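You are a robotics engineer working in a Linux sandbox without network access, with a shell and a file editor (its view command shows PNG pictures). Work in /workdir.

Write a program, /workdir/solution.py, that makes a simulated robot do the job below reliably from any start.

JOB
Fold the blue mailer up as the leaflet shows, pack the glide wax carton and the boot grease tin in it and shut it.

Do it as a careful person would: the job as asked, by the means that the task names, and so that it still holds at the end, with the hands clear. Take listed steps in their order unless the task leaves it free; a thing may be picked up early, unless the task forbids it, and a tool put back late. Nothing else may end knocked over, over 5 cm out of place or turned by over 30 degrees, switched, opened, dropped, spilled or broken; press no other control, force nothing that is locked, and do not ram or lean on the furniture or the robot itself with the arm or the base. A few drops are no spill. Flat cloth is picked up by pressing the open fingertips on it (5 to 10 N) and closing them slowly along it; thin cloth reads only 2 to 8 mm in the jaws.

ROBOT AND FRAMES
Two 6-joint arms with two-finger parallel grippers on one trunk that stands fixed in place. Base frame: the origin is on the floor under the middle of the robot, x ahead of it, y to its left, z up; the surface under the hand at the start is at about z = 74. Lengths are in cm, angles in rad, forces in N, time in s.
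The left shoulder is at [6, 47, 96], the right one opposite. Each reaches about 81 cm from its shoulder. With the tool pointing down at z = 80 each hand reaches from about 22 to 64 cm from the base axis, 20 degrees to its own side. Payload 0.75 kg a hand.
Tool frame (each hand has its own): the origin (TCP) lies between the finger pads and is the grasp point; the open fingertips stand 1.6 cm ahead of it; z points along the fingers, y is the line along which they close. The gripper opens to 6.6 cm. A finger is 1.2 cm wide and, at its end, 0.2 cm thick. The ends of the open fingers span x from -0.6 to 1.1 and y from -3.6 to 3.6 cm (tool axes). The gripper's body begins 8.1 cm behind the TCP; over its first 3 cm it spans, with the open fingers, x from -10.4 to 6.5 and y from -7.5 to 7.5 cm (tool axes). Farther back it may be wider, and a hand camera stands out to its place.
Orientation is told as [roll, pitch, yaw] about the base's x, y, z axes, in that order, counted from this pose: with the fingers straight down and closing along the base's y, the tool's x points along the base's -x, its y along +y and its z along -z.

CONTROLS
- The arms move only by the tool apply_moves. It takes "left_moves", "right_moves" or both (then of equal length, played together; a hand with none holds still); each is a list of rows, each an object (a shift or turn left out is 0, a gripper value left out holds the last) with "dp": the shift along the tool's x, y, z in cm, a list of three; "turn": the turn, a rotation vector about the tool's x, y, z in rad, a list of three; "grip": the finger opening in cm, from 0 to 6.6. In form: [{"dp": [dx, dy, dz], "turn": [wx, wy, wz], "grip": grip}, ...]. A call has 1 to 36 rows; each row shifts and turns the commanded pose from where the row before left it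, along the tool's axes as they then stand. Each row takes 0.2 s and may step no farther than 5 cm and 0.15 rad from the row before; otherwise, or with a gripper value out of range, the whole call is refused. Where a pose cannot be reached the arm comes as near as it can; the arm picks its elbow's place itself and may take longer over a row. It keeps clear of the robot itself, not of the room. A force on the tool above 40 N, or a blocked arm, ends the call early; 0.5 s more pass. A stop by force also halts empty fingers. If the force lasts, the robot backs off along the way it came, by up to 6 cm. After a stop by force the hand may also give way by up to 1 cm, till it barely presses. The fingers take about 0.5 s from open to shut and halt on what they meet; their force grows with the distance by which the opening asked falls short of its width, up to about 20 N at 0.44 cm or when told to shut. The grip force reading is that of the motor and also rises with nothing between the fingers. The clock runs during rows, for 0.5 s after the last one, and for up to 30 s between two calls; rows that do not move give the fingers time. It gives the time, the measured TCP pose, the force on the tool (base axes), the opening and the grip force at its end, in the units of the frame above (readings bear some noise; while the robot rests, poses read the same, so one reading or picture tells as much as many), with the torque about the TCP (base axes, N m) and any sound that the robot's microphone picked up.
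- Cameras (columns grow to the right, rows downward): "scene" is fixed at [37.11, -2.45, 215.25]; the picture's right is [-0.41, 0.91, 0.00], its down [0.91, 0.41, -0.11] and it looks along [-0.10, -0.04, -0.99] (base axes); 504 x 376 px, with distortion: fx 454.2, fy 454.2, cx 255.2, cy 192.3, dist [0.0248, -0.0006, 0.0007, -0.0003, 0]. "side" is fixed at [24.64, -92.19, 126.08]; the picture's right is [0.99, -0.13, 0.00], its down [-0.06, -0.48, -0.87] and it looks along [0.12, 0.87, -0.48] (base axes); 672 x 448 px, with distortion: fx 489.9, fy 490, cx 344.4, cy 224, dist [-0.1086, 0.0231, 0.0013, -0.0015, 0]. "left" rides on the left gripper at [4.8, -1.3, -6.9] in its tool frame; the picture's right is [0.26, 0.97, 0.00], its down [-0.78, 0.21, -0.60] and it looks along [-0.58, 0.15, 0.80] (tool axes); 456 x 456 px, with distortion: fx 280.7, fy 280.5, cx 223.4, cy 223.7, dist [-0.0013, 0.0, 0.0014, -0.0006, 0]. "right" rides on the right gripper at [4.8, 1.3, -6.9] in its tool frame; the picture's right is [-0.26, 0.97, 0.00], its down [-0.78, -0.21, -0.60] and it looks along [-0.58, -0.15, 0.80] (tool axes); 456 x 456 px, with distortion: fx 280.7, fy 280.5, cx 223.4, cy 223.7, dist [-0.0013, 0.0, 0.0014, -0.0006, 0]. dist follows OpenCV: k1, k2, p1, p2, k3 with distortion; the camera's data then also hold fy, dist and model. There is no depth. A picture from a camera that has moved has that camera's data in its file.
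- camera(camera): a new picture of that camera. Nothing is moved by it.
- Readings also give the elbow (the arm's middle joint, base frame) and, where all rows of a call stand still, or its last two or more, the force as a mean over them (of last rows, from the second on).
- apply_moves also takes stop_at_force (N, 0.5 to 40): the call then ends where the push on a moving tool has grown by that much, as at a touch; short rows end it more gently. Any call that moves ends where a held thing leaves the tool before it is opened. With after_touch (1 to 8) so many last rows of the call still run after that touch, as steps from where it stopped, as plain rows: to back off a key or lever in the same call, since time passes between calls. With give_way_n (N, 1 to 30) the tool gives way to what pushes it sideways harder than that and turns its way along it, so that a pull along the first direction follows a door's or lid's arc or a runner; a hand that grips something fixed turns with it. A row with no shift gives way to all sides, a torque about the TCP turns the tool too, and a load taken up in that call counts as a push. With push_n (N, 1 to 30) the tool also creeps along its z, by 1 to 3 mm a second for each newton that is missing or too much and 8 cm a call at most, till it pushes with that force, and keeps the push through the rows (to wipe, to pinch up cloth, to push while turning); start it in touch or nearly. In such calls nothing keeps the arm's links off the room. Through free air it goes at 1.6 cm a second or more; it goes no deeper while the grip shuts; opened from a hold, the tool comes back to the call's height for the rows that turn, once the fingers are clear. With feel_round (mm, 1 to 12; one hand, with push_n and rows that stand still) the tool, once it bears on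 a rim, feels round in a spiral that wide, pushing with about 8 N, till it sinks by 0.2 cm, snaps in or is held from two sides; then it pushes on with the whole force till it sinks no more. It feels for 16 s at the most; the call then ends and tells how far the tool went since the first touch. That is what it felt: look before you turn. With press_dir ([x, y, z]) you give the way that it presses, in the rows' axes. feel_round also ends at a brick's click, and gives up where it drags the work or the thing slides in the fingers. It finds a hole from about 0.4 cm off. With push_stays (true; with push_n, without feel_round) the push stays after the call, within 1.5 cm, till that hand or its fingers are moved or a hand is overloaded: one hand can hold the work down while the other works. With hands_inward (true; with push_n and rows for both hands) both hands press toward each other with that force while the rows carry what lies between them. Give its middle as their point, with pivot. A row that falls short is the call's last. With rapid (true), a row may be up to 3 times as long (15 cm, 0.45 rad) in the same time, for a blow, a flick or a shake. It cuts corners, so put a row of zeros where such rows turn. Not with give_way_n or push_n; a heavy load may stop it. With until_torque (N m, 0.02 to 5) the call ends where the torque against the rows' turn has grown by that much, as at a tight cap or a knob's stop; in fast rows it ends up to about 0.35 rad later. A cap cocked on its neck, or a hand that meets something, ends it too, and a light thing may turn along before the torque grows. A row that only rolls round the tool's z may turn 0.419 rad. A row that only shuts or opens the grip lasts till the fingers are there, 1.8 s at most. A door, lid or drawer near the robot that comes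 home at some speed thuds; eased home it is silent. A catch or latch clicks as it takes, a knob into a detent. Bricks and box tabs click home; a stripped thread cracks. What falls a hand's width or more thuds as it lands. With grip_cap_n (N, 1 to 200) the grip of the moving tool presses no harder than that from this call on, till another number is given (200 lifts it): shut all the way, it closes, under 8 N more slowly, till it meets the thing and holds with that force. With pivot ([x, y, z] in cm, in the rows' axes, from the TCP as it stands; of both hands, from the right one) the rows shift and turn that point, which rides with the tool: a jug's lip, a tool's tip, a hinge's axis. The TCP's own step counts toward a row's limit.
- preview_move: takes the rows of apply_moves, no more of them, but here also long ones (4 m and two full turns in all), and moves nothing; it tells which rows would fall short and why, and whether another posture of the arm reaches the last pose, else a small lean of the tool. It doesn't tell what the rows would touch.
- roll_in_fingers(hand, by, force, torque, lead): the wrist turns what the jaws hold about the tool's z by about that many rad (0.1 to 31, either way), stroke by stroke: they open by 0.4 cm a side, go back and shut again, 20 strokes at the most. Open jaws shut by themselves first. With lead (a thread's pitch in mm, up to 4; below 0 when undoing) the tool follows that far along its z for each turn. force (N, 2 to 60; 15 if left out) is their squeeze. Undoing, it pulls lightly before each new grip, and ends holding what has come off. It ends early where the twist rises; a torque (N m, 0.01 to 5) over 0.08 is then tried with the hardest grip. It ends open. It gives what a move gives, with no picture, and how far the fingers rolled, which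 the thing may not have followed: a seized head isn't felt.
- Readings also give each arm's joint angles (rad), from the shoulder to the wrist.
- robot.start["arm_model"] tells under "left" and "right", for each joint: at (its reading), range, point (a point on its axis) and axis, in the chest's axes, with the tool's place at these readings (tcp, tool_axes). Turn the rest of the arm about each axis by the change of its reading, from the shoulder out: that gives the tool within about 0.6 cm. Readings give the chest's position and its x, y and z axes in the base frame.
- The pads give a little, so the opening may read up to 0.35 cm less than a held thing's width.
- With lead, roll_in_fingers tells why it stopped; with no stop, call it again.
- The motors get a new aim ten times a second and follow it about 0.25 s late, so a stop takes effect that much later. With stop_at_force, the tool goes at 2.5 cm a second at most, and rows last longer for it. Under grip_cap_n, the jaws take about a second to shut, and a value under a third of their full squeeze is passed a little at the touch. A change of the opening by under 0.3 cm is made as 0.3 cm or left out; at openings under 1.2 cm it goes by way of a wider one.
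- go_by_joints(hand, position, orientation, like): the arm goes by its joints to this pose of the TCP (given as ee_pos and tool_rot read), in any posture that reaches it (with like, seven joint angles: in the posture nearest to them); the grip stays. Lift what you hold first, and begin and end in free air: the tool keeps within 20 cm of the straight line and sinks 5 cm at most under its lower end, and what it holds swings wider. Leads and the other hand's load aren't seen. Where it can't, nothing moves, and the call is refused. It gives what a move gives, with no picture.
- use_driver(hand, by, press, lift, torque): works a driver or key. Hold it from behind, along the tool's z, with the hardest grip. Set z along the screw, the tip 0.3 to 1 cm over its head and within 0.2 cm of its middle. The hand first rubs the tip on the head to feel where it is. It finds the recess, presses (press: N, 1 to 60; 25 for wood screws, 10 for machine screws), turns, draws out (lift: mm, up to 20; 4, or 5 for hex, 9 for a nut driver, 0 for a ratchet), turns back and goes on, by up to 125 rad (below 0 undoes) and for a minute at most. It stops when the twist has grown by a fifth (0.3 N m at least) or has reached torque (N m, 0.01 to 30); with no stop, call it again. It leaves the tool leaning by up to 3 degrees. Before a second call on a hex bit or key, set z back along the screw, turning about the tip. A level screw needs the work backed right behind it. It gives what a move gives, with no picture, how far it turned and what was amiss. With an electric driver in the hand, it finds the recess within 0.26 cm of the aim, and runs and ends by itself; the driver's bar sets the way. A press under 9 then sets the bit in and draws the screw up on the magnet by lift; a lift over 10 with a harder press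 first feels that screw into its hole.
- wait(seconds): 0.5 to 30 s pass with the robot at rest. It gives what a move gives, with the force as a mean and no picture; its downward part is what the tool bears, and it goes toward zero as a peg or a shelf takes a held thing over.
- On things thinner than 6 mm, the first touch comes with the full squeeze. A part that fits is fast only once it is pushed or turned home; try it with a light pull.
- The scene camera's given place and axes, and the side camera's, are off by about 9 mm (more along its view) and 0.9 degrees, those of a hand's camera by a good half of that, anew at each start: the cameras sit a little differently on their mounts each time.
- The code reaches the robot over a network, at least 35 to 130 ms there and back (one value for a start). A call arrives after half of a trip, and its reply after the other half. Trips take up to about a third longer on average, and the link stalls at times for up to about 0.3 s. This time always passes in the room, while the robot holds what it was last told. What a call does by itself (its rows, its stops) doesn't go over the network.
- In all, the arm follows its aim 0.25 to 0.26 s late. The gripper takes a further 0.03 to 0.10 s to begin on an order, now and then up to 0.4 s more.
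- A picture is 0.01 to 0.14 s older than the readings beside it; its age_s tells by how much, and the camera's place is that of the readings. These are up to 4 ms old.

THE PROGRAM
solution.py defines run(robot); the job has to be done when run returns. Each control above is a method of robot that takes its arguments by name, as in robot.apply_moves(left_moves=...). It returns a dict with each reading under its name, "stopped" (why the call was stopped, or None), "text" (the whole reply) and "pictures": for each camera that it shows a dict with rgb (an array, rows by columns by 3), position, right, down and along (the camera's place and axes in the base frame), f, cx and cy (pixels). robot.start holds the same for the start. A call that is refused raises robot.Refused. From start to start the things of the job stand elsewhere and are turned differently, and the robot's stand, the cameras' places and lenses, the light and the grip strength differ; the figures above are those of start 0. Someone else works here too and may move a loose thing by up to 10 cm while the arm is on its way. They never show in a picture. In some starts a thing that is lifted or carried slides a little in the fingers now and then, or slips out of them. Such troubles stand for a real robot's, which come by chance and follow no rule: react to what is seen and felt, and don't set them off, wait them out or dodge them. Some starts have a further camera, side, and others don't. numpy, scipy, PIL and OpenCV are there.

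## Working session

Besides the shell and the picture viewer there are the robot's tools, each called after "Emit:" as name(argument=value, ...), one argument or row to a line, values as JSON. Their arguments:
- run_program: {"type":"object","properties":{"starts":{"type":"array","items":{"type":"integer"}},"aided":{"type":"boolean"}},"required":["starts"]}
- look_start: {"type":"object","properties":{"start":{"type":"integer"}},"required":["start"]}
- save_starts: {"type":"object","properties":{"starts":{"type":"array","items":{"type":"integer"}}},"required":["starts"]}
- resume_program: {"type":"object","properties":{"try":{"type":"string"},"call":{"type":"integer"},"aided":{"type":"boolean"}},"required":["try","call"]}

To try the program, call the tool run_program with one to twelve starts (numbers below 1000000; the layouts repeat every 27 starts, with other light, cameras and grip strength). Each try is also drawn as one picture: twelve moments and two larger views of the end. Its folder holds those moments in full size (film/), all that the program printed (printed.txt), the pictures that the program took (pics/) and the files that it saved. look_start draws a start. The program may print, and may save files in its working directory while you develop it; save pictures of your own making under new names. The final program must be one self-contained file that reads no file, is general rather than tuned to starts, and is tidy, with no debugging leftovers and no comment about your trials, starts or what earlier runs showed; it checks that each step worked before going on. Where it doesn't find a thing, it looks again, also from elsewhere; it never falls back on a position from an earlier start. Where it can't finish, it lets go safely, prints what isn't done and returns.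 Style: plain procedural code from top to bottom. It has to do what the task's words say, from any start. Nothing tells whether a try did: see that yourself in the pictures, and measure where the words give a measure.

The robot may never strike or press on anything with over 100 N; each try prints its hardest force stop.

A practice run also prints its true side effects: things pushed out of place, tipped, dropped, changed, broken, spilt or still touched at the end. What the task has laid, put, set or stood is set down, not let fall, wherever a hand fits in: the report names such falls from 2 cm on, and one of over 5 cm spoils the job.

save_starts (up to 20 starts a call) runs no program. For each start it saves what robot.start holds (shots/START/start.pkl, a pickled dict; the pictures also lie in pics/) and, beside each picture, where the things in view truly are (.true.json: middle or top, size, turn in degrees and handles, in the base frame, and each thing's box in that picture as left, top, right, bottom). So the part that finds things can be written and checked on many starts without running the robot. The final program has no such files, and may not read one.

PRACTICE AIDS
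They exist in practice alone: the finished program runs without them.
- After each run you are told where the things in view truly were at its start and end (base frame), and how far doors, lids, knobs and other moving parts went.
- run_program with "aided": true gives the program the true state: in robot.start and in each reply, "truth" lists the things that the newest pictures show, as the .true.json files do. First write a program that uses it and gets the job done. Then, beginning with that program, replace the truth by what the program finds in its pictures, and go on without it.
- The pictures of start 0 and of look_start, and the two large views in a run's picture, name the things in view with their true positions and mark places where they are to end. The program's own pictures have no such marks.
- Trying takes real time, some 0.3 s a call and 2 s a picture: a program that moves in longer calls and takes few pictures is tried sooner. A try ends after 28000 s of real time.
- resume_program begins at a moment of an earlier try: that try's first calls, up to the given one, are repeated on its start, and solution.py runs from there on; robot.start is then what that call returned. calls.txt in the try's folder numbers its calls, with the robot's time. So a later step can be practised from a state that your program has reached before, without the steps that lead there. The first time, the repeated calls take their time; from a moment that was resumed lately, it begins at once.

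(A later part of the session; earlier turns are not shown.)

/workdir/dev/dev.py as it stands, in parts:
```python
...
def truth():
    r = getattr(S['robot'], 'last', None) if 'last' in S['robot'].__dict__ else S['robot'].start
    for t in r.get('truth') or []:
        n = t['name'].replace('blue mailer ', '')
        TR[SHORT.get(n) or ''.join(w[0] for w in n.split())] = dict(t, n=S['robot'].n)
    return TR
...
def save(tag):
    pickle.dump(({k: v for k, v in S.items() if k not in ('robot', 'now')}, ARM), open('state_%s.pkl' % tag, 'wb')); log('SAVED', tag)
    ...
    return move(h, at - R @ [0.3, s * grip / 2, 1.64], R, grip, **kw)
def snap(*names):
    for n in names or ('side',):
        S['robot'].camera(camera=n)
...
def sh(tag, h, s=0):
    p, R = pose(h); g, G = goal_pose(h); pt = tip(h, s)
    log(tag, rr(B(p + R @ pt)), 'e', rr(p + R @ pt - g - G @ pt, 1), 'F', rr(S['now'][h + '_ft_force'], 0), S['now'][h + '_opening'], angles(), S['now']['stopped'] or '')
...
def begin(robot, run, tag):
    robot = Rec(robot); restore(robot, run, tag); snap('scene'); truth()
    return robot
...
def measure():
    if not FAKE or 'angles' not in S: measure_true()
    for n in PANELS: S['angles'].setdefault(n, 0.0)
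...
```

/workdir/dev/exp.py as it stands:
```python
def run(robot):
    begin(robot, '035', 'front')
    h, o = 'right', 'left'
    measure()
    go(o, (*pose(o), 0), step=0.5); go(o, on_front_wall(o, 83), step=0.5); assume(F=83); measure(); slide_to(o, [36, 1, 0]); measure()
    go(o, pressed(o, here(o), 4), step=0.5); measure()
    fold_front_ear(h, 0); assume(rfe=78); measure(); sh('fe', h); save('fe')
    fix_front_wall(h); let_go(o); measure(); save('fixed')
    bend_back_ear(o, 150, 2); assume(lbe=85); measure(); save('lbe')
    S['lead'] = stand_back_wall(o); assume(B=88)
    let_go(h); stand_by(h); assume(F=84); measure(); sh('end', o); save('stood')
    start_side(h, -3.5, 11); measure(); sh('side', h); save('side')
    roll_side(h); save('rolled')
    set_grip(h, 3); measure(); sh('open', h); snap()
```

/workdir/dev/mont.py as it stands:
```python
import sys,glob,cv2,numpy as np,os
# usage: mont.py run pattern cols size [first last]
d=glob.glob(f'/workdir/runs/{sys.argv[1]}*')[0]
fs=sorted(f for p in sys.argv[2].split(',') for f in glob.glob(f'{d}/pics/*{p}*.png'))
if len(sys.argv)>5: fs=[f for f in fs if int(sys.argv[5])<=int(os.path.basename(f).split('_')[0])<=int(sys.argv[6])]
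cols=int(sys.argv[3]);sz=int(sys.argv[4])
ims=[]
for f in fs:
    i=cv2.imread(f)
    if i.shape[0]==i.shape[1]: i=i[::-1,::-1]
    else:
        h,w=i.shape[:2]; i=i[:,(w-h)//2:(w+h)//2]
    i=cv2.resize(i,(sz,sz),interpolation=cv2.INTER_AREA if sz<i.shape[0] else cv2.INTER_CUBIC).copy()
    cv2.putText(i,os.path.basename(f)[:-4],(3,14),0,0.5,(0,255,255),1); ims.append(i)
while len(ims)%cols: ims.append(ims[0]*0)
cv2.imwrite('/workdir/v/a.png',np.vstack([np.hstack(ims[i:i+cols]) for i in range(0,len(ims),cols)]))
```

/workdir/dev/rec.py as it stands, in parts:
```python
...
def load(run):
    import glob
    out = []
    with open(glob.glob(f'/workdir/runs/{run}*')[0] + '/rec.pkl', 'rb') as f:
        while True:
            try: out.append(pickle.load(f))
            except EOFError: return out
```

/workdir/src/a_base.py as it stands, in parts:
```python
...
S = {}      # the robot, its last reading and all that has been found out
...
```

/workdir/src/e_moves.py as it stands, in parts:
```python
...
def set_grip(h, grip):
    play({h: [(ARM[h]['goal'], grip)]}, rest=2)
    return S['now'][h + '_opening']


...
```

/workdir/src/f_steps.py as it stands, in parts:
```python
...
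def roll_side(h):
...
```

View /workdir/start0/pics/000_scene.png

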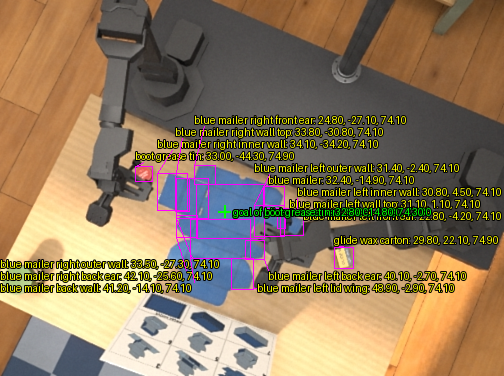

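View /workdir/start0/pics/000_side.png

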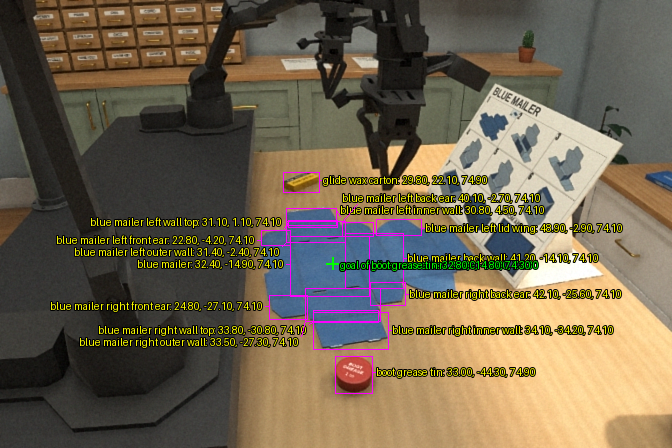

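```bash
cd /workdir && cat src/b_cal.py; cat runs/037*/log.txt | tail -45; ls runs/037*/ runs/037*/pics; ls v pics
```

```text
# ---------------------------------------------------------------- cameras

def view_of(pic, place, axes):
    """A camera: its picture, lens, place and axes (right, down, along as columns)."""
    return dict(rgb=pic['rgb'].astype(np.float32), f=np.array([pic['f'], pic.get('fy', pic['f'])]),
                centre=np.array([pic['cx'], pic['cy']]), dist=np.array(pic.get('dist', np.zeros(5)), float),
                at=np.array(place, float), axes=np.array(axes, float))


def hand_camera(h, q, cal=None):
    k = ARM[h]['cal'] if cal is None else cal
    p, R = true_chain(h, q, k)[:2]
    return p + R @ (ARM[h]['cam_at'] + k[12:15]), R @ turn(k[15:18]) @ ARM[h]['cam_axes']


def look(name):
    pic = S['robot'].camera(camera=name)['pictures'][name]
    if name in HANDS:
        view = view_of(pic, *hand_camera(name, joints(name)))
    else:
        view = view_of(pic, pic['position'], np.array([pic['right'], pic['down'], pic['along']]).T)
        view = shifted(view, S.get(name, np.zeros(6)))
    view.update(name=name, q={h: joints(h) for h in HANDS}, grip={h: S['now'][h + '_opening'] for h in HANDS})
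    return view


def shifted(view, x):
    return dict(view, at=view['at'] + x[:3], axes=turn(x[3:6]) @ view['axes'])


def project(view, points):
    c = (np.asarray(points, float) - view['at']) @ view['axes']
    z = np.maximum(c[..., 2], 1e-3)
    x, y = np.clip(c[..., 0] / z, -1.6, 1.6), np.clip(c[..., 1] / z, -1.6, 1.6)
    k1, k2, p1, p2, _ = view['dist']
    r2 = x * x + y * y
    d = 1 + k1 * r2 + k2 * r2 * r2
    return np.stack([x * d + 2 * p1 * x * y + p2 * (r2 + 2 * x * x),
                     y * d + p1 * (r2 + 2 * y * y) + 2 * p2 * x * y], -1) * view['f'] + view['centre']


def sample(image, uv, outside=np.nan):
    return map_coordinates(image, [uv[..., 1], uv[..., 0]], order=1, cval=outside)


def normals(view, points, along, outward):
    """Pixels of edge points and the unit vectors that point out of the edge there."""
    uv = project(view, points)
    t = project(view, points + 0.02 * along) - uv
    n = np.stack([t[:, 1], -t[:, 0]], 1) / (np.linalg.norm(t, axis=1)[:, None] + 1e-9)
    return uv, n * np.sign(((project(view, points + 0.02 * outward) - uv) * n).sum(1))[:, None]


def robust_step(residual, x, spread, scale, weight=0.25):
    """One Gauss-Newton step with a prior of zero; gives the new x and the data's information matrix."""
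    r = residual(x)
    J = np.stack([(residual(x + e) - r) / 1e-4 for e in np.eye(len(x)) * 1e-4], 1)
    w = weight / (scale ** 2 + r ** 2)
    info = J.T @ (J * w[:, None])
    return x - np.linalg.solve(info + np.diag(spread ** -2.0), J.T @ (w * r) + x / spread ** 2), info


HALF = [(-11.95, 1.0), (-11.95, 9.0), (-11.65, 9.0), (-11.65, 11.9), (-10.3, 14.2), (-6.4, 14.2), (-5.7, 14.2), (-5.7, 15.63), (-5.4, 15.63), (-5.15, 22.45), (5.15, 22.45), (5.4, 15.63), (5.7, 15.63), (5.7, 14.2), (6.4, 14.2), (10.3, 14.2), (11.65, 11.9), (11.65, 9.0), (11.94, 9.0), (12.1, 8.2), (12.6, 9.8), (13.8, 11.2), (15.3, 12.4), (17.0, 13.55), (20.4, 13.55), (22.2, 8.2), (22.9, 8.2), (22.9, 7.7), (26.5, 7.7), (27.9, 7.1), (28.5, 5.7)]


def flat_outline():
    corners = np.array(HALF + [(u, -v) for u, v in HALF[::-1]])
    points, along = [], []
    for a, b in zip(corners[:-1], corners[1:]):
        length = np.linalg.norm(b - a)
        for s in np.arange(0.3, length - 0.25, 0.35) if length > 0.9 else []:
            points.append([*(a + (b - a) * s / length), 0.3])
            along.append([*((b - a) / length), 0])
    return np.array(points), np.array(along)


def fit_flat(view, place, widths=(40, 40, 30, 20, 12, 8, 5, 3, 3)):
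    """How the camera must be shifted and turned to see the flat blank at place; with its information."""
    points, along = flat_outline()
    Rz = turn([0, 0, place[2]])
    points, along = points @ Rz.T + [place[0], place[1], TABLE], along @ Rz.T
    blue = view['rgb'][..., 2] - view['rgb'][..., 0]
    share = blue / (view['rgb'].sum(-1) + 40)
    x = np.zeros(6)
    for width in widths:
        uv, n = normals(shifted(view, x), points, along, np.cross(EZ, along))
        steps = np.arange(-width - 4, width + 4.1, 0.5)
        line = uv[:, None] + n[:, None] * steps[None, :, None]
        B, G = sample(share, line), sample(blue, line)
        fall = np.where((B[:, :-16] > 0.12) & (np.minimum(B[:, 16:], B[:, 12:-4]) < -0.02), G[:, 7:-9] - G[:, 9:-7], -1)
        fall = np.nan_to_num(fall, nan=-1)
        k, good = fall.argmax(1), fall.max(1) > 5
        if good.sum() < 30:
            return x, np.zeros((6, 6)), 9.0, 0
        near = np.take_along_axis(G, k[:, None] + np.arange(1, 15), 1)[good]
        found = steps[k[good] + 1] + 0.5 * (np.clip(near / near[:, :1], 0, 1).sum(1) - 0.5)
        target = uv[good] + n[good] * found[:, None]

        def residual(x):
            return ((project(shifted(view, x), points[good]) - target) * n[good]).sum(1)
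        for _ in range(3):
            x, info = robust_step(residual, x, np.r_[[1.0] * 3, [0.08] * 3], max(0.5, width / 6))
    return x, info, np.median(np.abs(residual(x))), int((np.abs(residual(x)) < 1).sum())


def finger_edges():
    """Points, directions and outward directions of the open fingers' edges, in tool axes."""
    out = []
    for s in (1, -1):
        for d in np.linspace(0.2, 3.2, 12):
            out.append([[-0.19 - 0.196 * d, s * 3.3, 1.64 - d], [-0.196, 0, -1], [-1, 0, 0]])
            out.append([[0.85 + 0.222 * d, s * (3.26 + 0.37 * d), 1.64 - d], [0.222, s * 0.37, -1], [1, s * 0.3, 0]])
        for x in np.linspace(-0.03, 0.69, 8):
            out.append([[x, s * 3.3, 1.64], [1, 0, 0], [0, 0, 1]])
    return np.array(out, float).transpose(1, 0, 2)


def fit_mount(h, views):
    """The hand camera's shift and turn on its mount, from where it sees its own open fingers."""
    light = np.percentile([v['rgb'].sum(-1) for v in views], 70, axis=0).astype(np.float32)
    view = dict(views[0], at=ARM[h]['cam_at'], axes=ARM[h]['cam_axes'])
    points, along, outward = finger_edges()
    grid = np.array(np.meshgrid(*[np.arange(-1.5, 1.51, 0.1)] * 3)).reshape(3, -1).T
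    soft = cv2.GaussianBlur(np.log(light + 30), (0, 0), 2)
    inner = sample(soft, project(view, (points - 0.2 * outward)[::2] - grid[:, None]), 5)
    outer = sample(soft, project(view, (points + 0.2 * outward)[::2] - grid[:, None]), 5)
    x = np.r_[grid[(outer - inner).mean(1).argmax()], 0, 0, 0]
    for width in (8, 5, 3, 2):
        uv, n = normals(shifted(view, x), points, along, outward)
        steps = np.arange(-width - 1, width + 1.1, 0.25)
        G = sample(light, uv[:, None] + n[:, None] * steps[None, :, None], 0)
        target = uv + n * steps[cv2.GaussianBlur(G[:, 8:] - G[:, :-8], (9, 1), 1.5).argmax(1) + 4][:, None]
        for _ in range(3):
            x, info = robust_step(lambda x: ((project(shifted(view, x), points) - target) * n).sum(1),
                                  x, CAL_SPREAD[12:18], max(0.4, width / 5))
    return x, info


def whitener(info, floor):
    """A matrix that scales a 6-vector's error to unit size, given its information and a least spread."""
    cov = np.linalg.inv(info + np.diag([0.1] * 3 + [10.0] * 3)) + np.diag(np.square(floor))
    return np.linalg.cholesky(np.linalg.inv(cov)).T


def calibrate(sights, mounts, place):
    """Fit both arms and the blank's place to the camera poses seen against the blank."""
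    n = len(CAL_SPREAD)
    spread = np.r_[CAL_SPREAD, CAL_SPREAD, 2, 2, 0.1]

    def residual(x):
        out = []
        for h, q, at, axes, scale in sights:
            p, R = hand_camera(h, q, x[HANDS.index(h) * n:][:n])
            Rz = turn([0, 0, place[2] + x[-1]])
            origin = np.array([place[0] + x[-3], place[1] + x[-2], TABLE])
            out.append(scale @ np.r_[Rz.T @ (p - origin) - at, turn_of(Rz.T @ R @ axes.T)])
        for h, (mount, scale) in mounts.items():
            out.append(scale @ (x[HANDS.index(h) * n:][12:18] - mount))
        return np.concatenate(out)
    x = np.r_[ARM['left']['cal'], ARM['right']['cal'], 0, 0, 0]
    for scale in (30, 10, 4, 3):
        x, _ = robust_step(residual, x, spread, scale, scale ** 2)
    ARM['left']['cal'], ARM['right']['cal'] = x[:n], x[n:2 * n]
    return np.array(place) + x[-3:], np.sqrt(np.mean(residual(x) ** 2))


def sight_of(h, view, place, **options):
    """The hand camera's pose in the blank's frame, or None if the blank was not seen well."""
    x, info, error, count = fit_flat(view, place, **options)
    if error > 0.6 or count < 70:
        return None
    seen, Rz = shifted(view, x), turn([0, 0, place[2]])
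    B = np.kron(np.eye(2), Rz)
    return (h, view['q'][h], Rz.T @ (seen['at'] - [place[0], place[1], TABLE]), Rz.T @ seen['axes'],
            whitener(B.T @ info @ B, [0.05] * 3 + [0.002] * 3))
13 ear [-2.42,-7.26,3.59] e [0.5,-0.4,-0.1] F [-5,-8,4] 0.0 M[36.1,1.8],2 B=25 F=83 lbe=1 lfe=-1 rbe=84 rfe=135 
18 fe [-4.42,-15.28,11.55] e [-0,0,0.1] F [6,7,-5] 0.0 M[36.1,1.8],2 B=25 F=83 lbe=1 lfe=-1 rbe=84 rfe=75 
18 SAVED fe
19   near h:d405/cam=0.0
20   near h:d405/cam=-0.0
26 pinch 0.17
32 SAVED fixed
36 under [8.97,12.77,0.47] e [0.3,0.1,0] F [-6,6,5] 3.05 M[36,1.8],2 B=25 F=82 lbe=3 lfe=-1 llw=1 rbe=84 rfe=75 
37 top [7.66,6.04,3.18] e [0.2,0.2,-0] F [-8,9,3] 3.05 M[36.2,1.6],1 B=26 F=82 lbe=150 lfe=-1 llw=1 rbe=84 rfe=75 
42 SAVED lbe
50 pinch 0.17
51 wall t32 [1.99,9.24,2.07] e [0.2,-0.1,0.5] F [-1,-2,8] 0.17 M[36.1,1.7],1 B=76 F=82 lbe=90 lfe=-1 llw=1 rbe=84 rfe=75 
59 pinch 0.17
60 wall t31 [1.67,9.22,1.29] e [0.2,-0.2,0.4] F [2,-2,8] 0.17 M[36.2,1.7],1 B=86 F=82 lbe=90 lfe=-1 llw=1 rbe=84 rfe=75 
67 pinch 0.17
68 wall t28 [1.47,9.32,1.05] e [0.1,-0.1,0.4] F [-2,-2,10] 0.17 M[36.1,1.7],2 B=89 F=82 lbe=90 lfe=-1 llw=1 rbe=84 rfe=75 
74 end [1.6,9.14,1.04] e [0,-0.2,0.4] F [-1,-0,10] 0.17 M[36.2,1.7],2 B=89 F=82 lbe=89 lfe=-1 llw=1 rbe=84 rfe=75 
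74 SAVED stood
75 rolled [1.8,9.51,1.27] e [0.2,0.2,0.2] F [4,-8,-1] 0.2 M[36.8,1.7],4,t5 B=90 F=82 lbe=87 lfe=-1 llw=1 low=2 lwt=2 rbe=84 rfe=75 
79 under [-3.04,-19.85,1.08] e [0.4,0.1,0.3] F [-3,-2,5] 5.47 M[36.8,1.7],5,t5 B=90 F=82 lbe=86 lfe=-1 llw=1 low=2 lwt=2 rbe=84? rfe=75 
83 pinch 0.17
83 pinched [-3.4,-18.22,5.96] e [0.1,-0,0.1] F [-1,2,4] 0.17 M[36.8,1.6],3,t2 B=89 F=82 lbe=89 lfe=-1 llw=1 low=2 lwt=1 rbe=84? rfe=75 riw=4 row=26 rwt=4 
84 up [-3.48,-9.83,10.74] e [-0,-0.1,0] F [-6,-10,0] 0.17 M[36.8,1.8],3,t1 B=90 F=82? lbe=90 lfe=-1 llw=1 lwt=1 rbe=84? rfe=88 row=86 rwt=2 
92 side [-5.47,-21.6,11.99] e [-0,0,0.2] F [6,4,-6] 2.48 M[36.9,1.5],3 B=89 F=78 lbe=89 lfe=-1 llw=1 lwt=1 rbe=84? rfe=75 riw=1 row=86? rwt=1 
92 SAVED side
96 upright [-0.51,-10.45,4.89] e [1.2,-0.8,0.2] F [-7,-12,9] 0.0 M[37.5,2.6],3 B=90 F=78? lbe=92 lfe=-1 llw=1? lwt=1 rbe=85 rfe=75 row=34 
97 opened [-0.7,-10.29,4.88] e [1,-0.7,0.2] F [-0,-6,-4] 6.15 M[37.3,2.7],2 B=90 F=78? lbe=93 lfe=-1 llw=1? lwt=1 rbe=85 rfe=75 riw=4 row=30 rwt=3 
98   near rd405/right wing=0.6
99 lean [-1.56,-9.43,4.55] e [0.1,0.2,-0.1] F [1,0,-7] 5.55 M[36.4,2.5],-2 B=90 F=78 lbe=95 lfe=-1 llw=1? lwt=1 rbe=86 rfe=75 riw=1 row=39 rwt=1 
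99   near rrail/right inner=0.2
100 lean [-1.54,-9.55,4.56] e [0.1,0.1,-0.1] F [-3,-8,2] 5.25 M[36.4,2.5],-2 B=90 F=78 lbe=95 lfe=-1 llw=1? lwt=1 rbe=86 rfe=75 riw=1 row=39 rwt=1 
100   near rrail/right inner=-0.1 rd405/flap=0.3 rd405/lid=0.6
101 lean [-0.6,-10.43,4.75] e [1.1,-0.8,0.1] F [-5,-15,5] 4.65 M[36.5,2.5],-1,t2 B=91 F=78 lbe=95 lfe=-1 llw=1? low=2 lwt=1 rbe=86 rfe=75 riw=1 row=40 rwt=1 
102   near rrail/right inner=-2.1 rbody/right inner=-0.0 rd405/lid=0.2
103 in [-0.33,-10.03,3.32] e [1.4,-0.4,0.8] F [2,0,14] 2.75 M[36.6,2.5],-1 B=90 F=78? lbe=95 lfe=-1 llw=1? lwt=1 rbe=86 rfe=75 riw=1 row=40 rwt=1 
103   near rrail/right inner=-3.0 rbody/right inner=-1.0 rd405/right inner=0.1
104 in [-0.17,-9.08,3.21] e [1.5,0.5,1.8] F [4,4,15] 0.93 M[36.6,2.5],-1 B=90 F=78? lbe=94 lfe=-1 llw=1? lwt=1 rbe=86 rfe=75 riw=1 row=40 rwt=1 
104   near rrail/right inner=-3.0 rbody/right inner=-1.0 rd405/right inner=0.1
105 squeezed [-0.23,-8.64,3.19] e [1.4,0.6,1.8] F [3,2,15] 0.25 M[36.6,2.4],-1 B=90 F=78? lbe=94 lfe=-1 llw=1? lwt=1 rbe=85 rfe=75 row=32 
105 
106 SAVED rolled
106   near rrail/right inner=-3.0 rbody/right inner=-1.0 rd405/right inner=0.1
108 open [0.63,-9.45,3.17] e [1.4,0.6,1.8] F [2,0,15] 3.05 M[36.6,2.4],-1 B=90 F=78? lbe=94 lfe=-1 llw=1? lwt=1 rbe=85 rfe=75 row=33 
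runs/037_start13/:
calls.txt
film
film.png
log.txt
pics
printed.txt
rec.pkl
solution.py
state_fe.pkl
state_fixed.pkl
state_lbe.pkl
state_rolled.pkl
state_side.pkl
state_stood.pkl

runs/037_start13/pics:
153_scene.json
153_scene.png
237_side.json
237_side.png
247_side.json
247_side.png
261_side.json
261_side.png
265_side.json
265_side.png
269_side.json
269_side.png
272_side.json
272_side.png
pics:

v:
a.png
b.png
blank_avg.png
c.png
```

```bash
cd /workdir && python3 dev/mont.py 037 side 3 448 && cat dev/shape.py dev/rec.py mk.sh && python3 - <<'E'
import json,glob
d=json.load(open(glob.glob('/workdir/shots/13/pics/*scene.true.json')[0]))
for t in (d if isinstance(d,list) else d.get('things',d)): print(t)
E
```

```text
import numpy as np
import functools
def box(x,y,z,step=0.8):
    g=[np.linspace(a,b,max(2,int(abs(b-a)/step)+2)) for a,b in (x,y,z)]
    P=np.array(np.meshgrid(*g)).reshape(3,-1).T
    m=sum((P[:,i]==g[i][0])|(P[:,i]==g[i][-1]) for i in range(3))>=1
    return P[m]
@functools.lru_cache(None)
def gripper(g,hand='right'):
    parts={}
    for s,n in((1,'f+'),(-1,'f-')):
        P=[]
        for d in np.arange(0,9.01,0.4):
            x0,x1=-0.19-0.196*d,0.85+0.222*min(d,7); t=min(0.2+0.37*d,2.9)
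            P+=[[x,s*(g/2+y),1.64-d] for x in np.linspace(x0,x1,4) for y in (0,t)]
        parts[n]=np.array(P)
    parts['rail']=box((-2.8,2.8),(-7.5,7.5),(-9.6,-7.4))
    parts['body']=box((-2.6,2.6),(-3.2,3.2),(-21,-9.6),1.5)
    parts['d405']=np.r_[box((-10.8,-6),(-2.1,2.1),(-12.5,-8.8)),box((-6,-2.6),(-1.5,1.5),(-13,-11))]
    y=1.5 if hand=='right' else -1.5; parts['cam']=box((3,6.6),(y-1,y+1),(-9.2,-7.0))
    return parts
"""Development wrapper: records every call and reply."""
import pickle, time, os
class Rec:
    def __init__(self, robot):
        self.r = robot; self.start = robot.start; self.Refused = robot.Refused; self.n = 0
        self.f = open('rec.pkl', 'wb'); self.dump('start', {}, robot.start)
    def dump(self, name, kw, r):
        d = dict(r); d['pictures'] = {k: dict(v) for k, v in (r.get('pictures') or {}).items()}
        pickle.dump((self.n, name, kw, d, time.time()), self.f); self.f.flush()
    def __getattr__(self, name):
        def call(**kw):
            r = getattr(self.r, name)(**kw); self.n += 1; self.dump(name, kw, r); self.last = r
            return r
        return call
def load(run):
    import glob
    out = []
    with open(glob.glob(f'/workdir/runs/{run}*')[0] + '/rec.pkl', 'rb') as f:
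        while True:
            try: out.append(pickle.load(f))
            except EOFError: return out
cd /workdir; cat src/*.py dev/dev.py dev/exp.py > solution.py; python3 -c "import ast;ast.parse(open('/workdir/solution.py').read())"
{'name': 'blue mailer', 'centre': [36.8, 0.3, 74.1], 'size': [18.6, 11.3, 0.3], 'yaw': -91.0, 'tilt': 0, 'foot_top_z': [74.0, 74.3], 'box': [215, 182, 281, 267]}
{'name': 'glide wax carton', 'centre': [48.6, 25.7, 74.9], 'size': [8.5, 4.2, 1.8], 'yaw': -35.0, 'tilt': 0, 'foot_top_z': [74.0, 75.8], 'box': [228, 112, 261, 131]}
{'name': 'blue mailer inside', 'top': [37.2, 0.2, 74.3], 'size': [14.2, 8.6], 'yaw': -91.0}
{'name': 'boot grease tin', 'centre': [44.0, -35.3, 74.9], 'size': [5.2, 5.2, 1.9], 'yaw': -97.0, 'tilt': 0, 'foot_top_z': [74.0, 75.9], 'box': [345, 328, 370, 353]}
{'name': 'blue mailer right wall top', 'centre': [36.5, -15.7, 74.1], 'moves': 'turns', 'axis': [-1.0, 0.02, 0.0], 'pivot': [36.5, -15.4, 74.1], 'now': 0.0, 'shut_open': [90.0, 0.0], 'box': [263, 287, 272, 292]}
{'name': 'blue mailer right outer wall', 'centre': [36.6, -12.2, 74.1], 'moves': 'turns', 'axis': [-1.0, 0.02, 0.0], 'pivot': [36.6, -9.1, 74.1], 'now': -0.0, 'shut_open': [90.0, 0.0], 'box': [250, 261, 268, 291]}
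{'name': 'blue mailer right inner wall', 'centre': [36.5, -19.2, 74.1], 'handles': [[36.4, -21.5, 74.1]], 'moves': 'turns', 'axis': [-1.0, 0.02, 0.0], 'pivot': [36.5, -16.1, 74.1], 'now': 0.0, 'shut_open': [90.0, 0.0], 'box': [265, 278, 316, 301]}
{'name': 'blue mailer right back ear', 'centre': [45.3, -11.4, 74.1], 'handles': [[44.8, -13.3, 74.1]], 'moves': 'turns', 'axis': [-1.0, 0.02, 0.0], 'pivot': [45.5, -8.9, 74.1], 'now': 0.0, 'shut_open': [90.0, 0.0]}
{'name': 'blue mailer right front ear', 'centre': [27.9, -11.1, 74.1], 'handles': [[28.3, -13.0, 74.1]], 'moves': 'turns', 'axis': [-1.0, 0.02, 0.0], 'pivot': [27.8, -8.6, 74.1], 'now': -0.0, 'shut_open': [90.0, 0.0], 'box': [227, 266, 258, 294]}
{'name': 'blue mailer left outer wall', 'centre': [37.0, 12.7, 74.1], 'moves': 'turns', 'axis': [1.0, -0.02, 0.0], 'pivot': [37.0, 9.6, 74.1], 'now': -0.0, 'shut_open': [90.0, 0.0], 'box': [205, 161, 255, 201]}
{'name': 'blue mailer left front ear', 'centre': [28.3, 11.9, 74.1], 'handles': [[28.8, 13.8, 74.1]], 'moves': 'turns', 'axis': [1.0, -0.02, 0.0], 'pivot': [28.1, 9.4, 74.1], 'now': -0.0, 'shut_open': [90.0, 0.0], 'box': [191, 187, 214, 214]}
{'name': 'blue mailer right lid wing', 'centre': [54.1, -10.6, 74.1], 'handles': [[55.2, -12.9, 74.1]], 'moves': 'turns', 'axis': [-1.0, 0.02, 0.0], 'pivot': [53.9, -8.3, 74.1], 'now': 0.0, 'shut_open': [90.0, 0.0], 'box': [325, 222, 351, 239]}
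{'name': 'blue mailer left wall top', 'centre': [37.1, 16.2, 74.1], 'moves': 'turns', 'axis': [1.0, -0.02, 0.0], 'pivot': [37.1, 15.9, 74.1], 'now': 0.0, 'shut_open': [90.0, 0.0], 'box': [205, 161, 242, 180]}
{'name': 'blue mailer back wall', 'centre': [45.6, 0.1, 74.1], 'moves': 'turns', 'axis': [-0.02, -1.0, 0.0], 'pivot': [42.5, 0.1, 74.1], 'now': -0.0, 'shut_open': [90.0, 0.0], 'box': [256, 172, 294, 215]}
{'name': 'blue mailer left inner wall', 'centre': [37.2, 19.7, 74.1], 'handles': [[37.2, 22.0, 74.1]], 'moves': 'turns', 'axis': [1.0, -0.02, 0.0], 'pivot': [37.1, 16.6, 74.1], 'now': 0.0, 'shut_open': [90.0, 0.0], 'box': [196, 143, 241, 178]}
{'name': 'blue mailer front wall', 'centre': [28.0, 0.4, 74.1], 'moves': 'turns', 'axis': [0.02, 1.0, 0.0], 'pivot': [31.2, 0.4, 74.1], 'now': 0.0, 'shut_open': [90.0, 0.0], 'box': [194, 203, 249, 278]}
```

View /workdir/v/a.png

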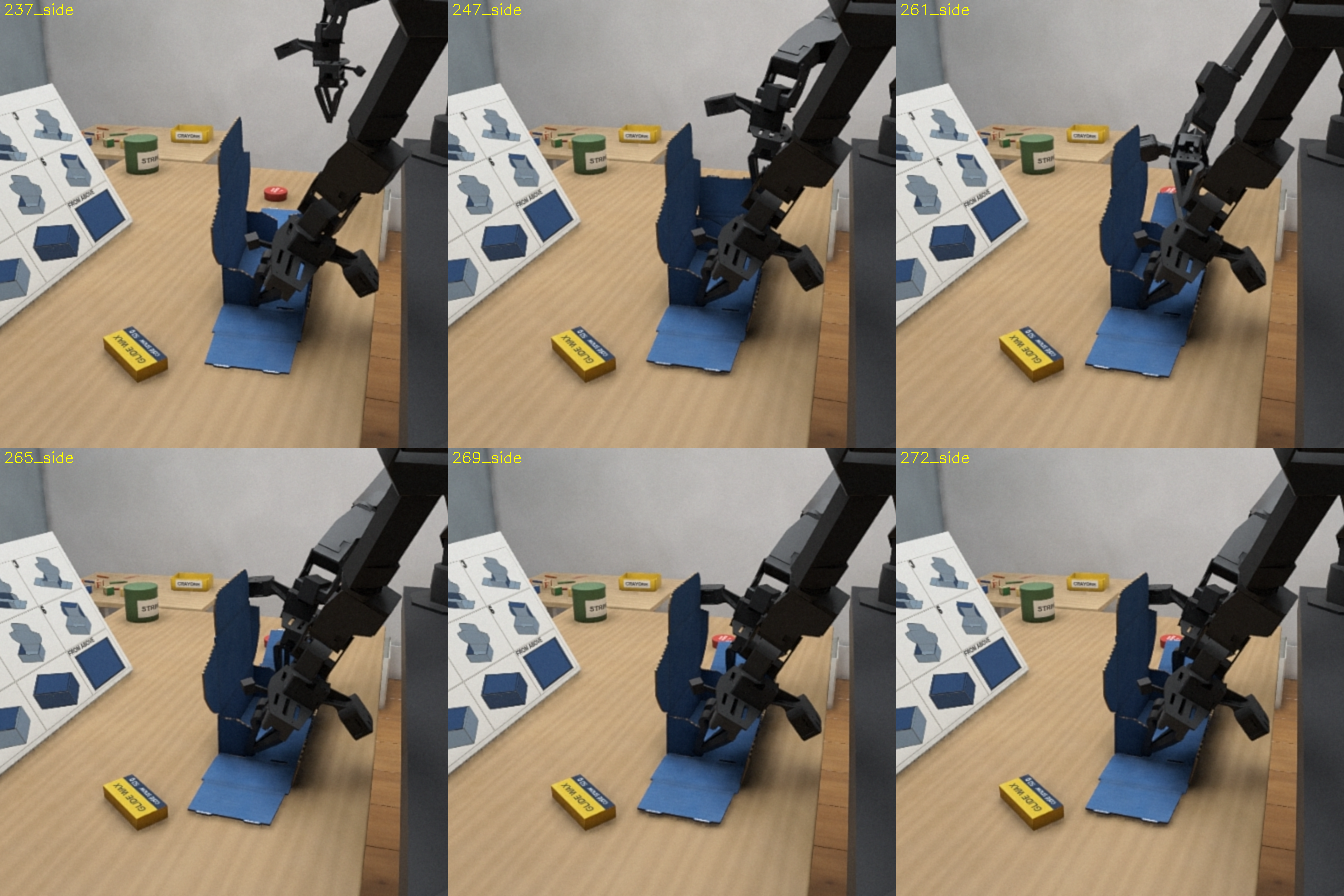

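```bash
cd /workdir && cat > dev/exp.py <<'E'
def run(robot):
    begin(robot, '037', 'side')
    h, o = 'right', 'left'
    snap('right'); truth(); measure()
    if S['angles']['right outer'] > 70: S['angles']['right outer'] = 44
    sh('begin', h)
    roll_side(h); save('rolled')
    set_grip(h, 3); measure(); sh('open', h); snap()
E
sed -i "s/def snap(\*names):/def snap(*names):\n    names = names or ('side', 'right', 'scene')/" dev/dev.py && ./mk.sh
```

```text
(no output)
```

Emit:
resume_program(
  try="037",
  call=212,
  aided=true,
)

```text
refused: try: one of 026_start13, 027_start13, 028_start13, 029_start13, 030_start13, 031_start13, 032_start13, 033_start13, 034_start13, 035_start13, 036_start13, 037_start13
```

```bash
cd /workdir && cat runs/038*/log.txt; python3 dev/mont.py 038 side,right 4 380
```

```text
cat: 'runs/038*/log.txt': No such file or directory
Traceback (most recent call last):
  File "/workdir/dev/mont.py", line 3, in <module>
    d=glob.glob(f'/workdir/runs/{sys.argv[1]}*')[0]
      ~~~~~~~~~~~~~~~~~~~~~~~~~~~~~~~~~~~~~~~~~~^^^
IndexError: list index out of range
```

View /workdir/v/a.png

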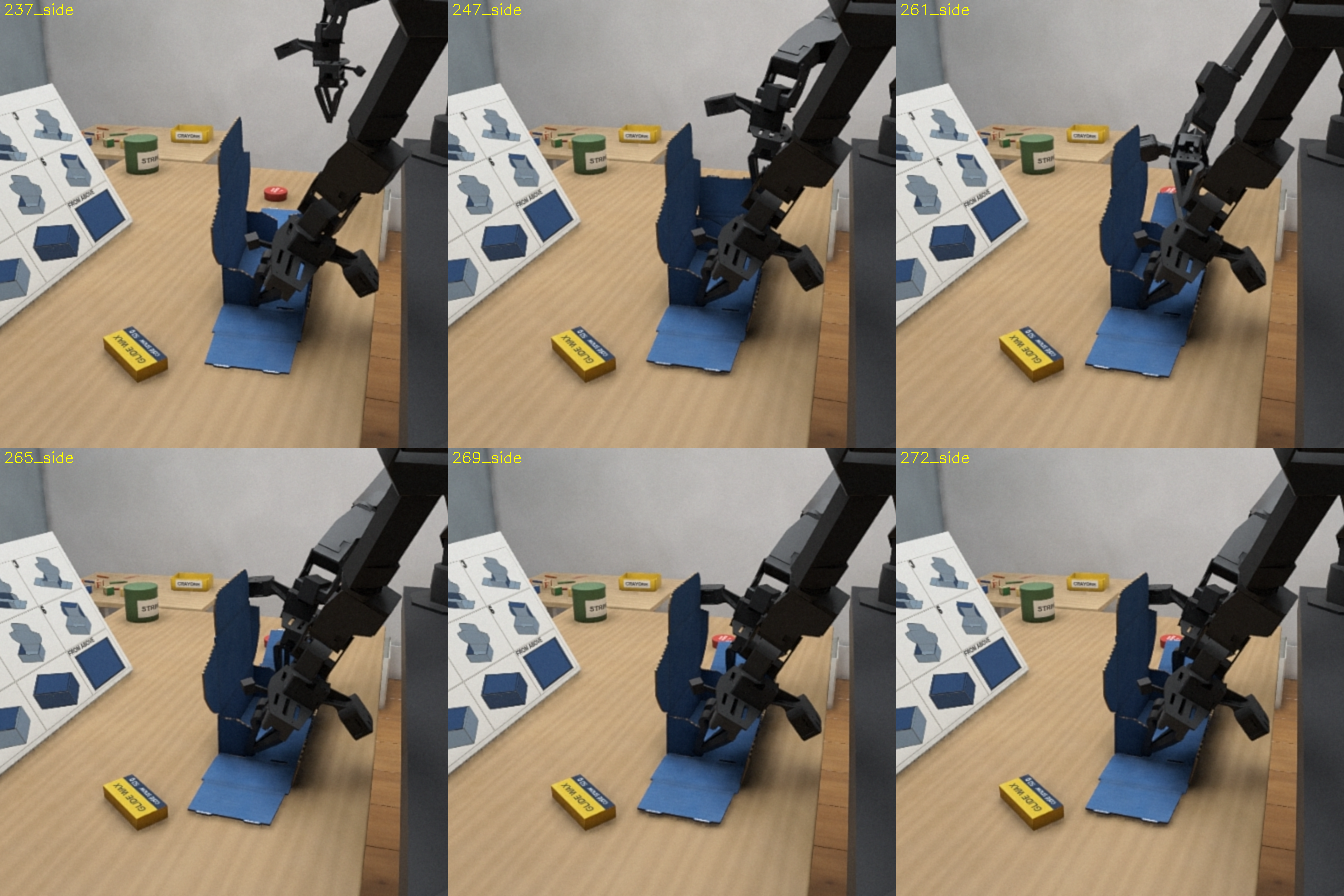

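Emit:
resume_program(
  try="037_start13",
  call=212,
  aided=true,
)

```text
start 13: the program ran to its end; ended at 411 s after 28 calls; force stops 2, the hardest at 43 N; side effects: coach mailer left back ear is still touched; coach mailer right inner is still touched; coach mailer lid is still touched; coach mailer flap is still touched; picture: runs/038_start13/film.png
truly, at the start (base frame, cm): blue mailer middle [36.8, 0.3, 74.1], turned -91.0 degrees; glide wax carton middle [48.6, 25.7, 74.9], turned -35.0 degrees; blue mailer inside top [37.2, 0.2, 74.3], turned -91.0 degrees; boot grease tin middle [44.0, -35.3, 74.9], turned -97.0 degrees; blue mailer right wall top middle [36.5, -15.7, 74.1], turned to 0.0 degrees (shut 90.0, open 0.0); blue mailer right outer wall middle [36.6, -12.2, 74.1], turned to -0.0 degrees (shut 90.0, open 0.0); blue mailer right inner wall middle [36.5, -19.2, 74.1], turned to 0.0 degrees (shut 90.0, open 0.0); blue mailer right back ear middle [45.3, -11.4, 74.1], turned to 0.0 degrees (shut 90.0, open 0.0); blue mailer right front ear middle [27.9, -11.1, 74.1], turned to -0.0 degrees (shut 90.0, open 0.0); blue mailer left outer wall middle [37.0, 12.7, 74.1], turned to -0.0 degrees (shut 90.0, open 0.0); blue mailer left front ear middle [28.3, 11.9, 74.1], turned to -0.0 degrees (shut 90.0, open 0.0); blue mailer right lid wing middle [54.1, -10.6, 74.1], turned to 0.0 degrees (shut 90.0, open 0.0); blue mailer left wall top middle [37.1, 16.2, 74.1], turned to 0.0 degrees (shut 90.0, open 0.0); blue mailer back wall middle [45.6, 0.1, 74.1], turned to -0.0 degrees (shut 90.0, open 0.0); blue mailer left inner wall middle [37.2, 19.7, 74.1], turned to 0.0 degrees (shut 90.0, open 0.0); blue mailer front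 wall middle [28.0, 0.4, 74.1], turned to 0.0 degrees (shut 90.0, open 0.0)
truly, at the end (base frame, cm): blue mailer middle [35.9, 2.7, 74.1], turned -95.0 degrees; glide wax carton middle [48.6, 25.7, 74.9], turned -35.0 degrees; blue mailer inside top [36.3, 2.7, 74.3], turned -95.0 degrees; boot grease tin middle [44.0, -35.3, 74.9], turned -97.0 degrees; blue mailer right outer wall middle [35.1, -6.6, 77.3], turned to 90.2 degrees (shut 90.0, open 0.0); blue mailer right inner wall middle [35.2, -5.6, 77.8], turned to 120.8 degrees (shut 90.0, open 0.0); blue mailer right back ear middle [38.4, -6.5, 77.2], turned to 89.7 degrees (shut 90.0, open 0.0); blue mailer right wall top middle [35.2, -6.3, 80.7], turned to 50.5 degrees (shut 90.0, open 0.0); blue mailer left back ear middle [39.8, 11.1, 77.2], turned to 97.3 degrees (shut 90.0, open 0.0); blue mailer left outer wall middle [36.9, 15.2, 74.2], turned to 0.2 degrees (shut 90.0, open 0.0); blue mailer right front ear middle [31.5, -5.9, 77.6], turned to 89.6 degrees (shut 90.0, open 0.0); blue mailer left front ear middle [30.6, 14.7, 77.1], turned to -1.2 degrees (shut 90.0, open 0.0); blue mailer left wall top middle [37.2, 18.7, 74.2], turned to 1.1 degrees (shut 90.0, open 0.0); blue mailer right lid wing middle [40.7, -8.2, 86.0], turned to -1.4 degrees (shut 90.0, open 0.0); blue mailer back wall middle [41.6, 2.3, 77.3], turned to 88.8 degrees (shut 90.0, open 0.0); blue mailer front wall middle [29.7, 3.2, 77.2], turned to 80.0 degrees (shut 90.0, open 0.0)
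truly, parts that move: blue mailer right wall top turns from 90 (shut) to 0 (open) degrees: 0 at the start, 0 to 65.1 on the way, 50.5 at the end; blue mailer right outer wall turns from 90 (shut) to 0 (open) degrees: -0 at the start, -0 to 90.4 on the way, 90.2 at the end; blue mailer right inner wall turns from 90 (shut) to 0 (open) degrees: 0 at the start, 0 to 122.5 on the way, 120.8 at the end; blue mailer right back ear turns from 90 (shut) to 0 (open) degrees: 0 at the start, 0 to 147.7 on the way, 89.7 at the end; blue mailer right front ear turns from 90 (shut) to 0 (open) degrees: -0 at the start, -14.6 to 135.1 on the way, 89.6 at the end; blue mailer left outer wall turns from 90 (shut) to 0 (open) degrees: -0 at the start, -0 to 2.5 on the way, 0.2 at the end; blue mailer left front ear turns from 90 (shut) to 0 (open) degrees: -0 at the start, -14.6 to 0.1 on the way, -1.2 at the end; blue mailer right lid wing turns from 90 (shut) to 0 (open) degrees: 0 at the start, -1.4 to 0 on the way, -1.4 at the end
```

```bash
cd /workdir && cat runs/038*/log.txt; python3 dev/mont.py 038 side,right 4 380
```

```text
3 begin [-5.47,-21.6,11.99] e [-0,0,0.2] F [6,4,-6] 2.48 M[36.9,1.5],3 B=89 F=78 lbe=89 lfe=-1 llw=1 lwt=1 rfe=75 riw=1 rwt=1 
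5   near rrail/table=-0.9
6   STOP stopped in row 7 (right hand): the force on the tool passed its limit at 43 N (the readings are from after the stop); the commanded pose is now the measured one []
6   near rrail/table=-1.0
7   STOP stopped in row 8 (right hand): the force on the tool passed its limit at 41 N (the readings are from after the stop); the commanded pose is now the measured one []
7 upright [0.73,-16.17,1.29] e [-0,0,-0] F [1,1,0] 0.0 M[36.8,1.5],3 B=89 F=78? lbe=89 lfe=-1 llw=1 lwt=1 rbe=85 rfe=75 riw=1 row=43 rwt=1 stopped in row 8 (right hand): the force on the tool passed its limit at 41 N (the readings are from after the stop); the commanded pose is now the measured one
7   near rrail/table=0.2
8 opened [-1.05,-9.82,5.19] e [0.6,-0.2,0.5] F [0,-3,-7] 6.2 M[35.2,3.5],-11,t1 B=89 F=76 lbe=104 lfe=-1 llw=1? low=1 lwt=1 rbe=90 rfe=90 riw=10 rlw=-1 row=90 rwt=13 
11   near rd405/right wing=0.6
12 lean [-0.82,-9.49,5.62] e [0.8,0.1,1] F [1,-1,-4] 5.6 M[35,3.6],-12 B=89 F=76 lbe=105 lfe=-1 llw=1? lwt=1 rbe=90 rfe=93 riw=13 rlw=-1 row=90 rwt=40 
13 lean [-0.81,-9.18,5.81] e [0.8,0.4,1.1] F [-3,-7,6] 5.03 M[35,3.6],-12 B=89 F=76? lbe=105 lfe=-1 llw=1? lwt=1 rbe=90 rfe=96 riw=16 rlw=-1 row=90 rwt=65 
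13   near rd405/flap=0.3 rd405/lid=0.6
14 lean [0.02,-10.02,6.05] e [1.7,-0.3,1.4] F [-3,-14,8] 4.75 M[36.1,3.3],-5,t1 B=89 F=77 lbe=100 lfe=-1 llw=1? lwt=1 rbe=89 rfe=89 riw=54 rlw=-1 row=87 rwt=65 
17   near rd405/lid=0.2 rd405/right wing=0.2 rd405/flap=0.3
18 in [0.02,-9.08,4.79] e [1.7,0.7,2.2] F [1,1,16] 2.95 M[36.1,3.2],-5 B=89 F=77 lbe=100 lfe=-1 llw=1? lwt=1 rbe=89 rfe=89 riw=98 rlw=-1 row=89 rwt=55 
18   near rd405/lid=0.2 rd405/right wing=0.2
19 in [0.11,-8.12,4.36] e [1.7,1.7,3] F [7,10,15] 1.25 M[36.1,3],-5 B=89 F=78 lbe=98 lfe=-1 llw=1? lwt=1 rbe=90 rfe=89 riw=115 rlw=-1 row=90 rwt=54 
19   near rd405/lid=0.2 rd405/right wing=0.2
20 squeezed [0.07,-8.08,4.3] e [1.7,1.6,2.9] F [8,12,17] 0.93 M[36,3],-5 B=89 F=79 lbe=98 lfe=-1 llw=1? lwt=1 rbe=90 rfe=90 riw=122 rlw=-1 row=90 rwt=55 
20 ,1]]
stops so far: 2,the hardest at 43 N
23 SAVED rolled
23   near rd405/lid=0.2 rd405/right wing=0.2
25 open [1.8,-9.58,3.14] e [1.2,0.7,1.8] F [1,2,8] 3.08 M[35.9,2.7],-5 B=89 F=80 lbe=97 lfe=-1 llw=1? lwt=1 rbe=90 rfe=90 riw=121 rlw=-1 row=90 rwt=50 
```

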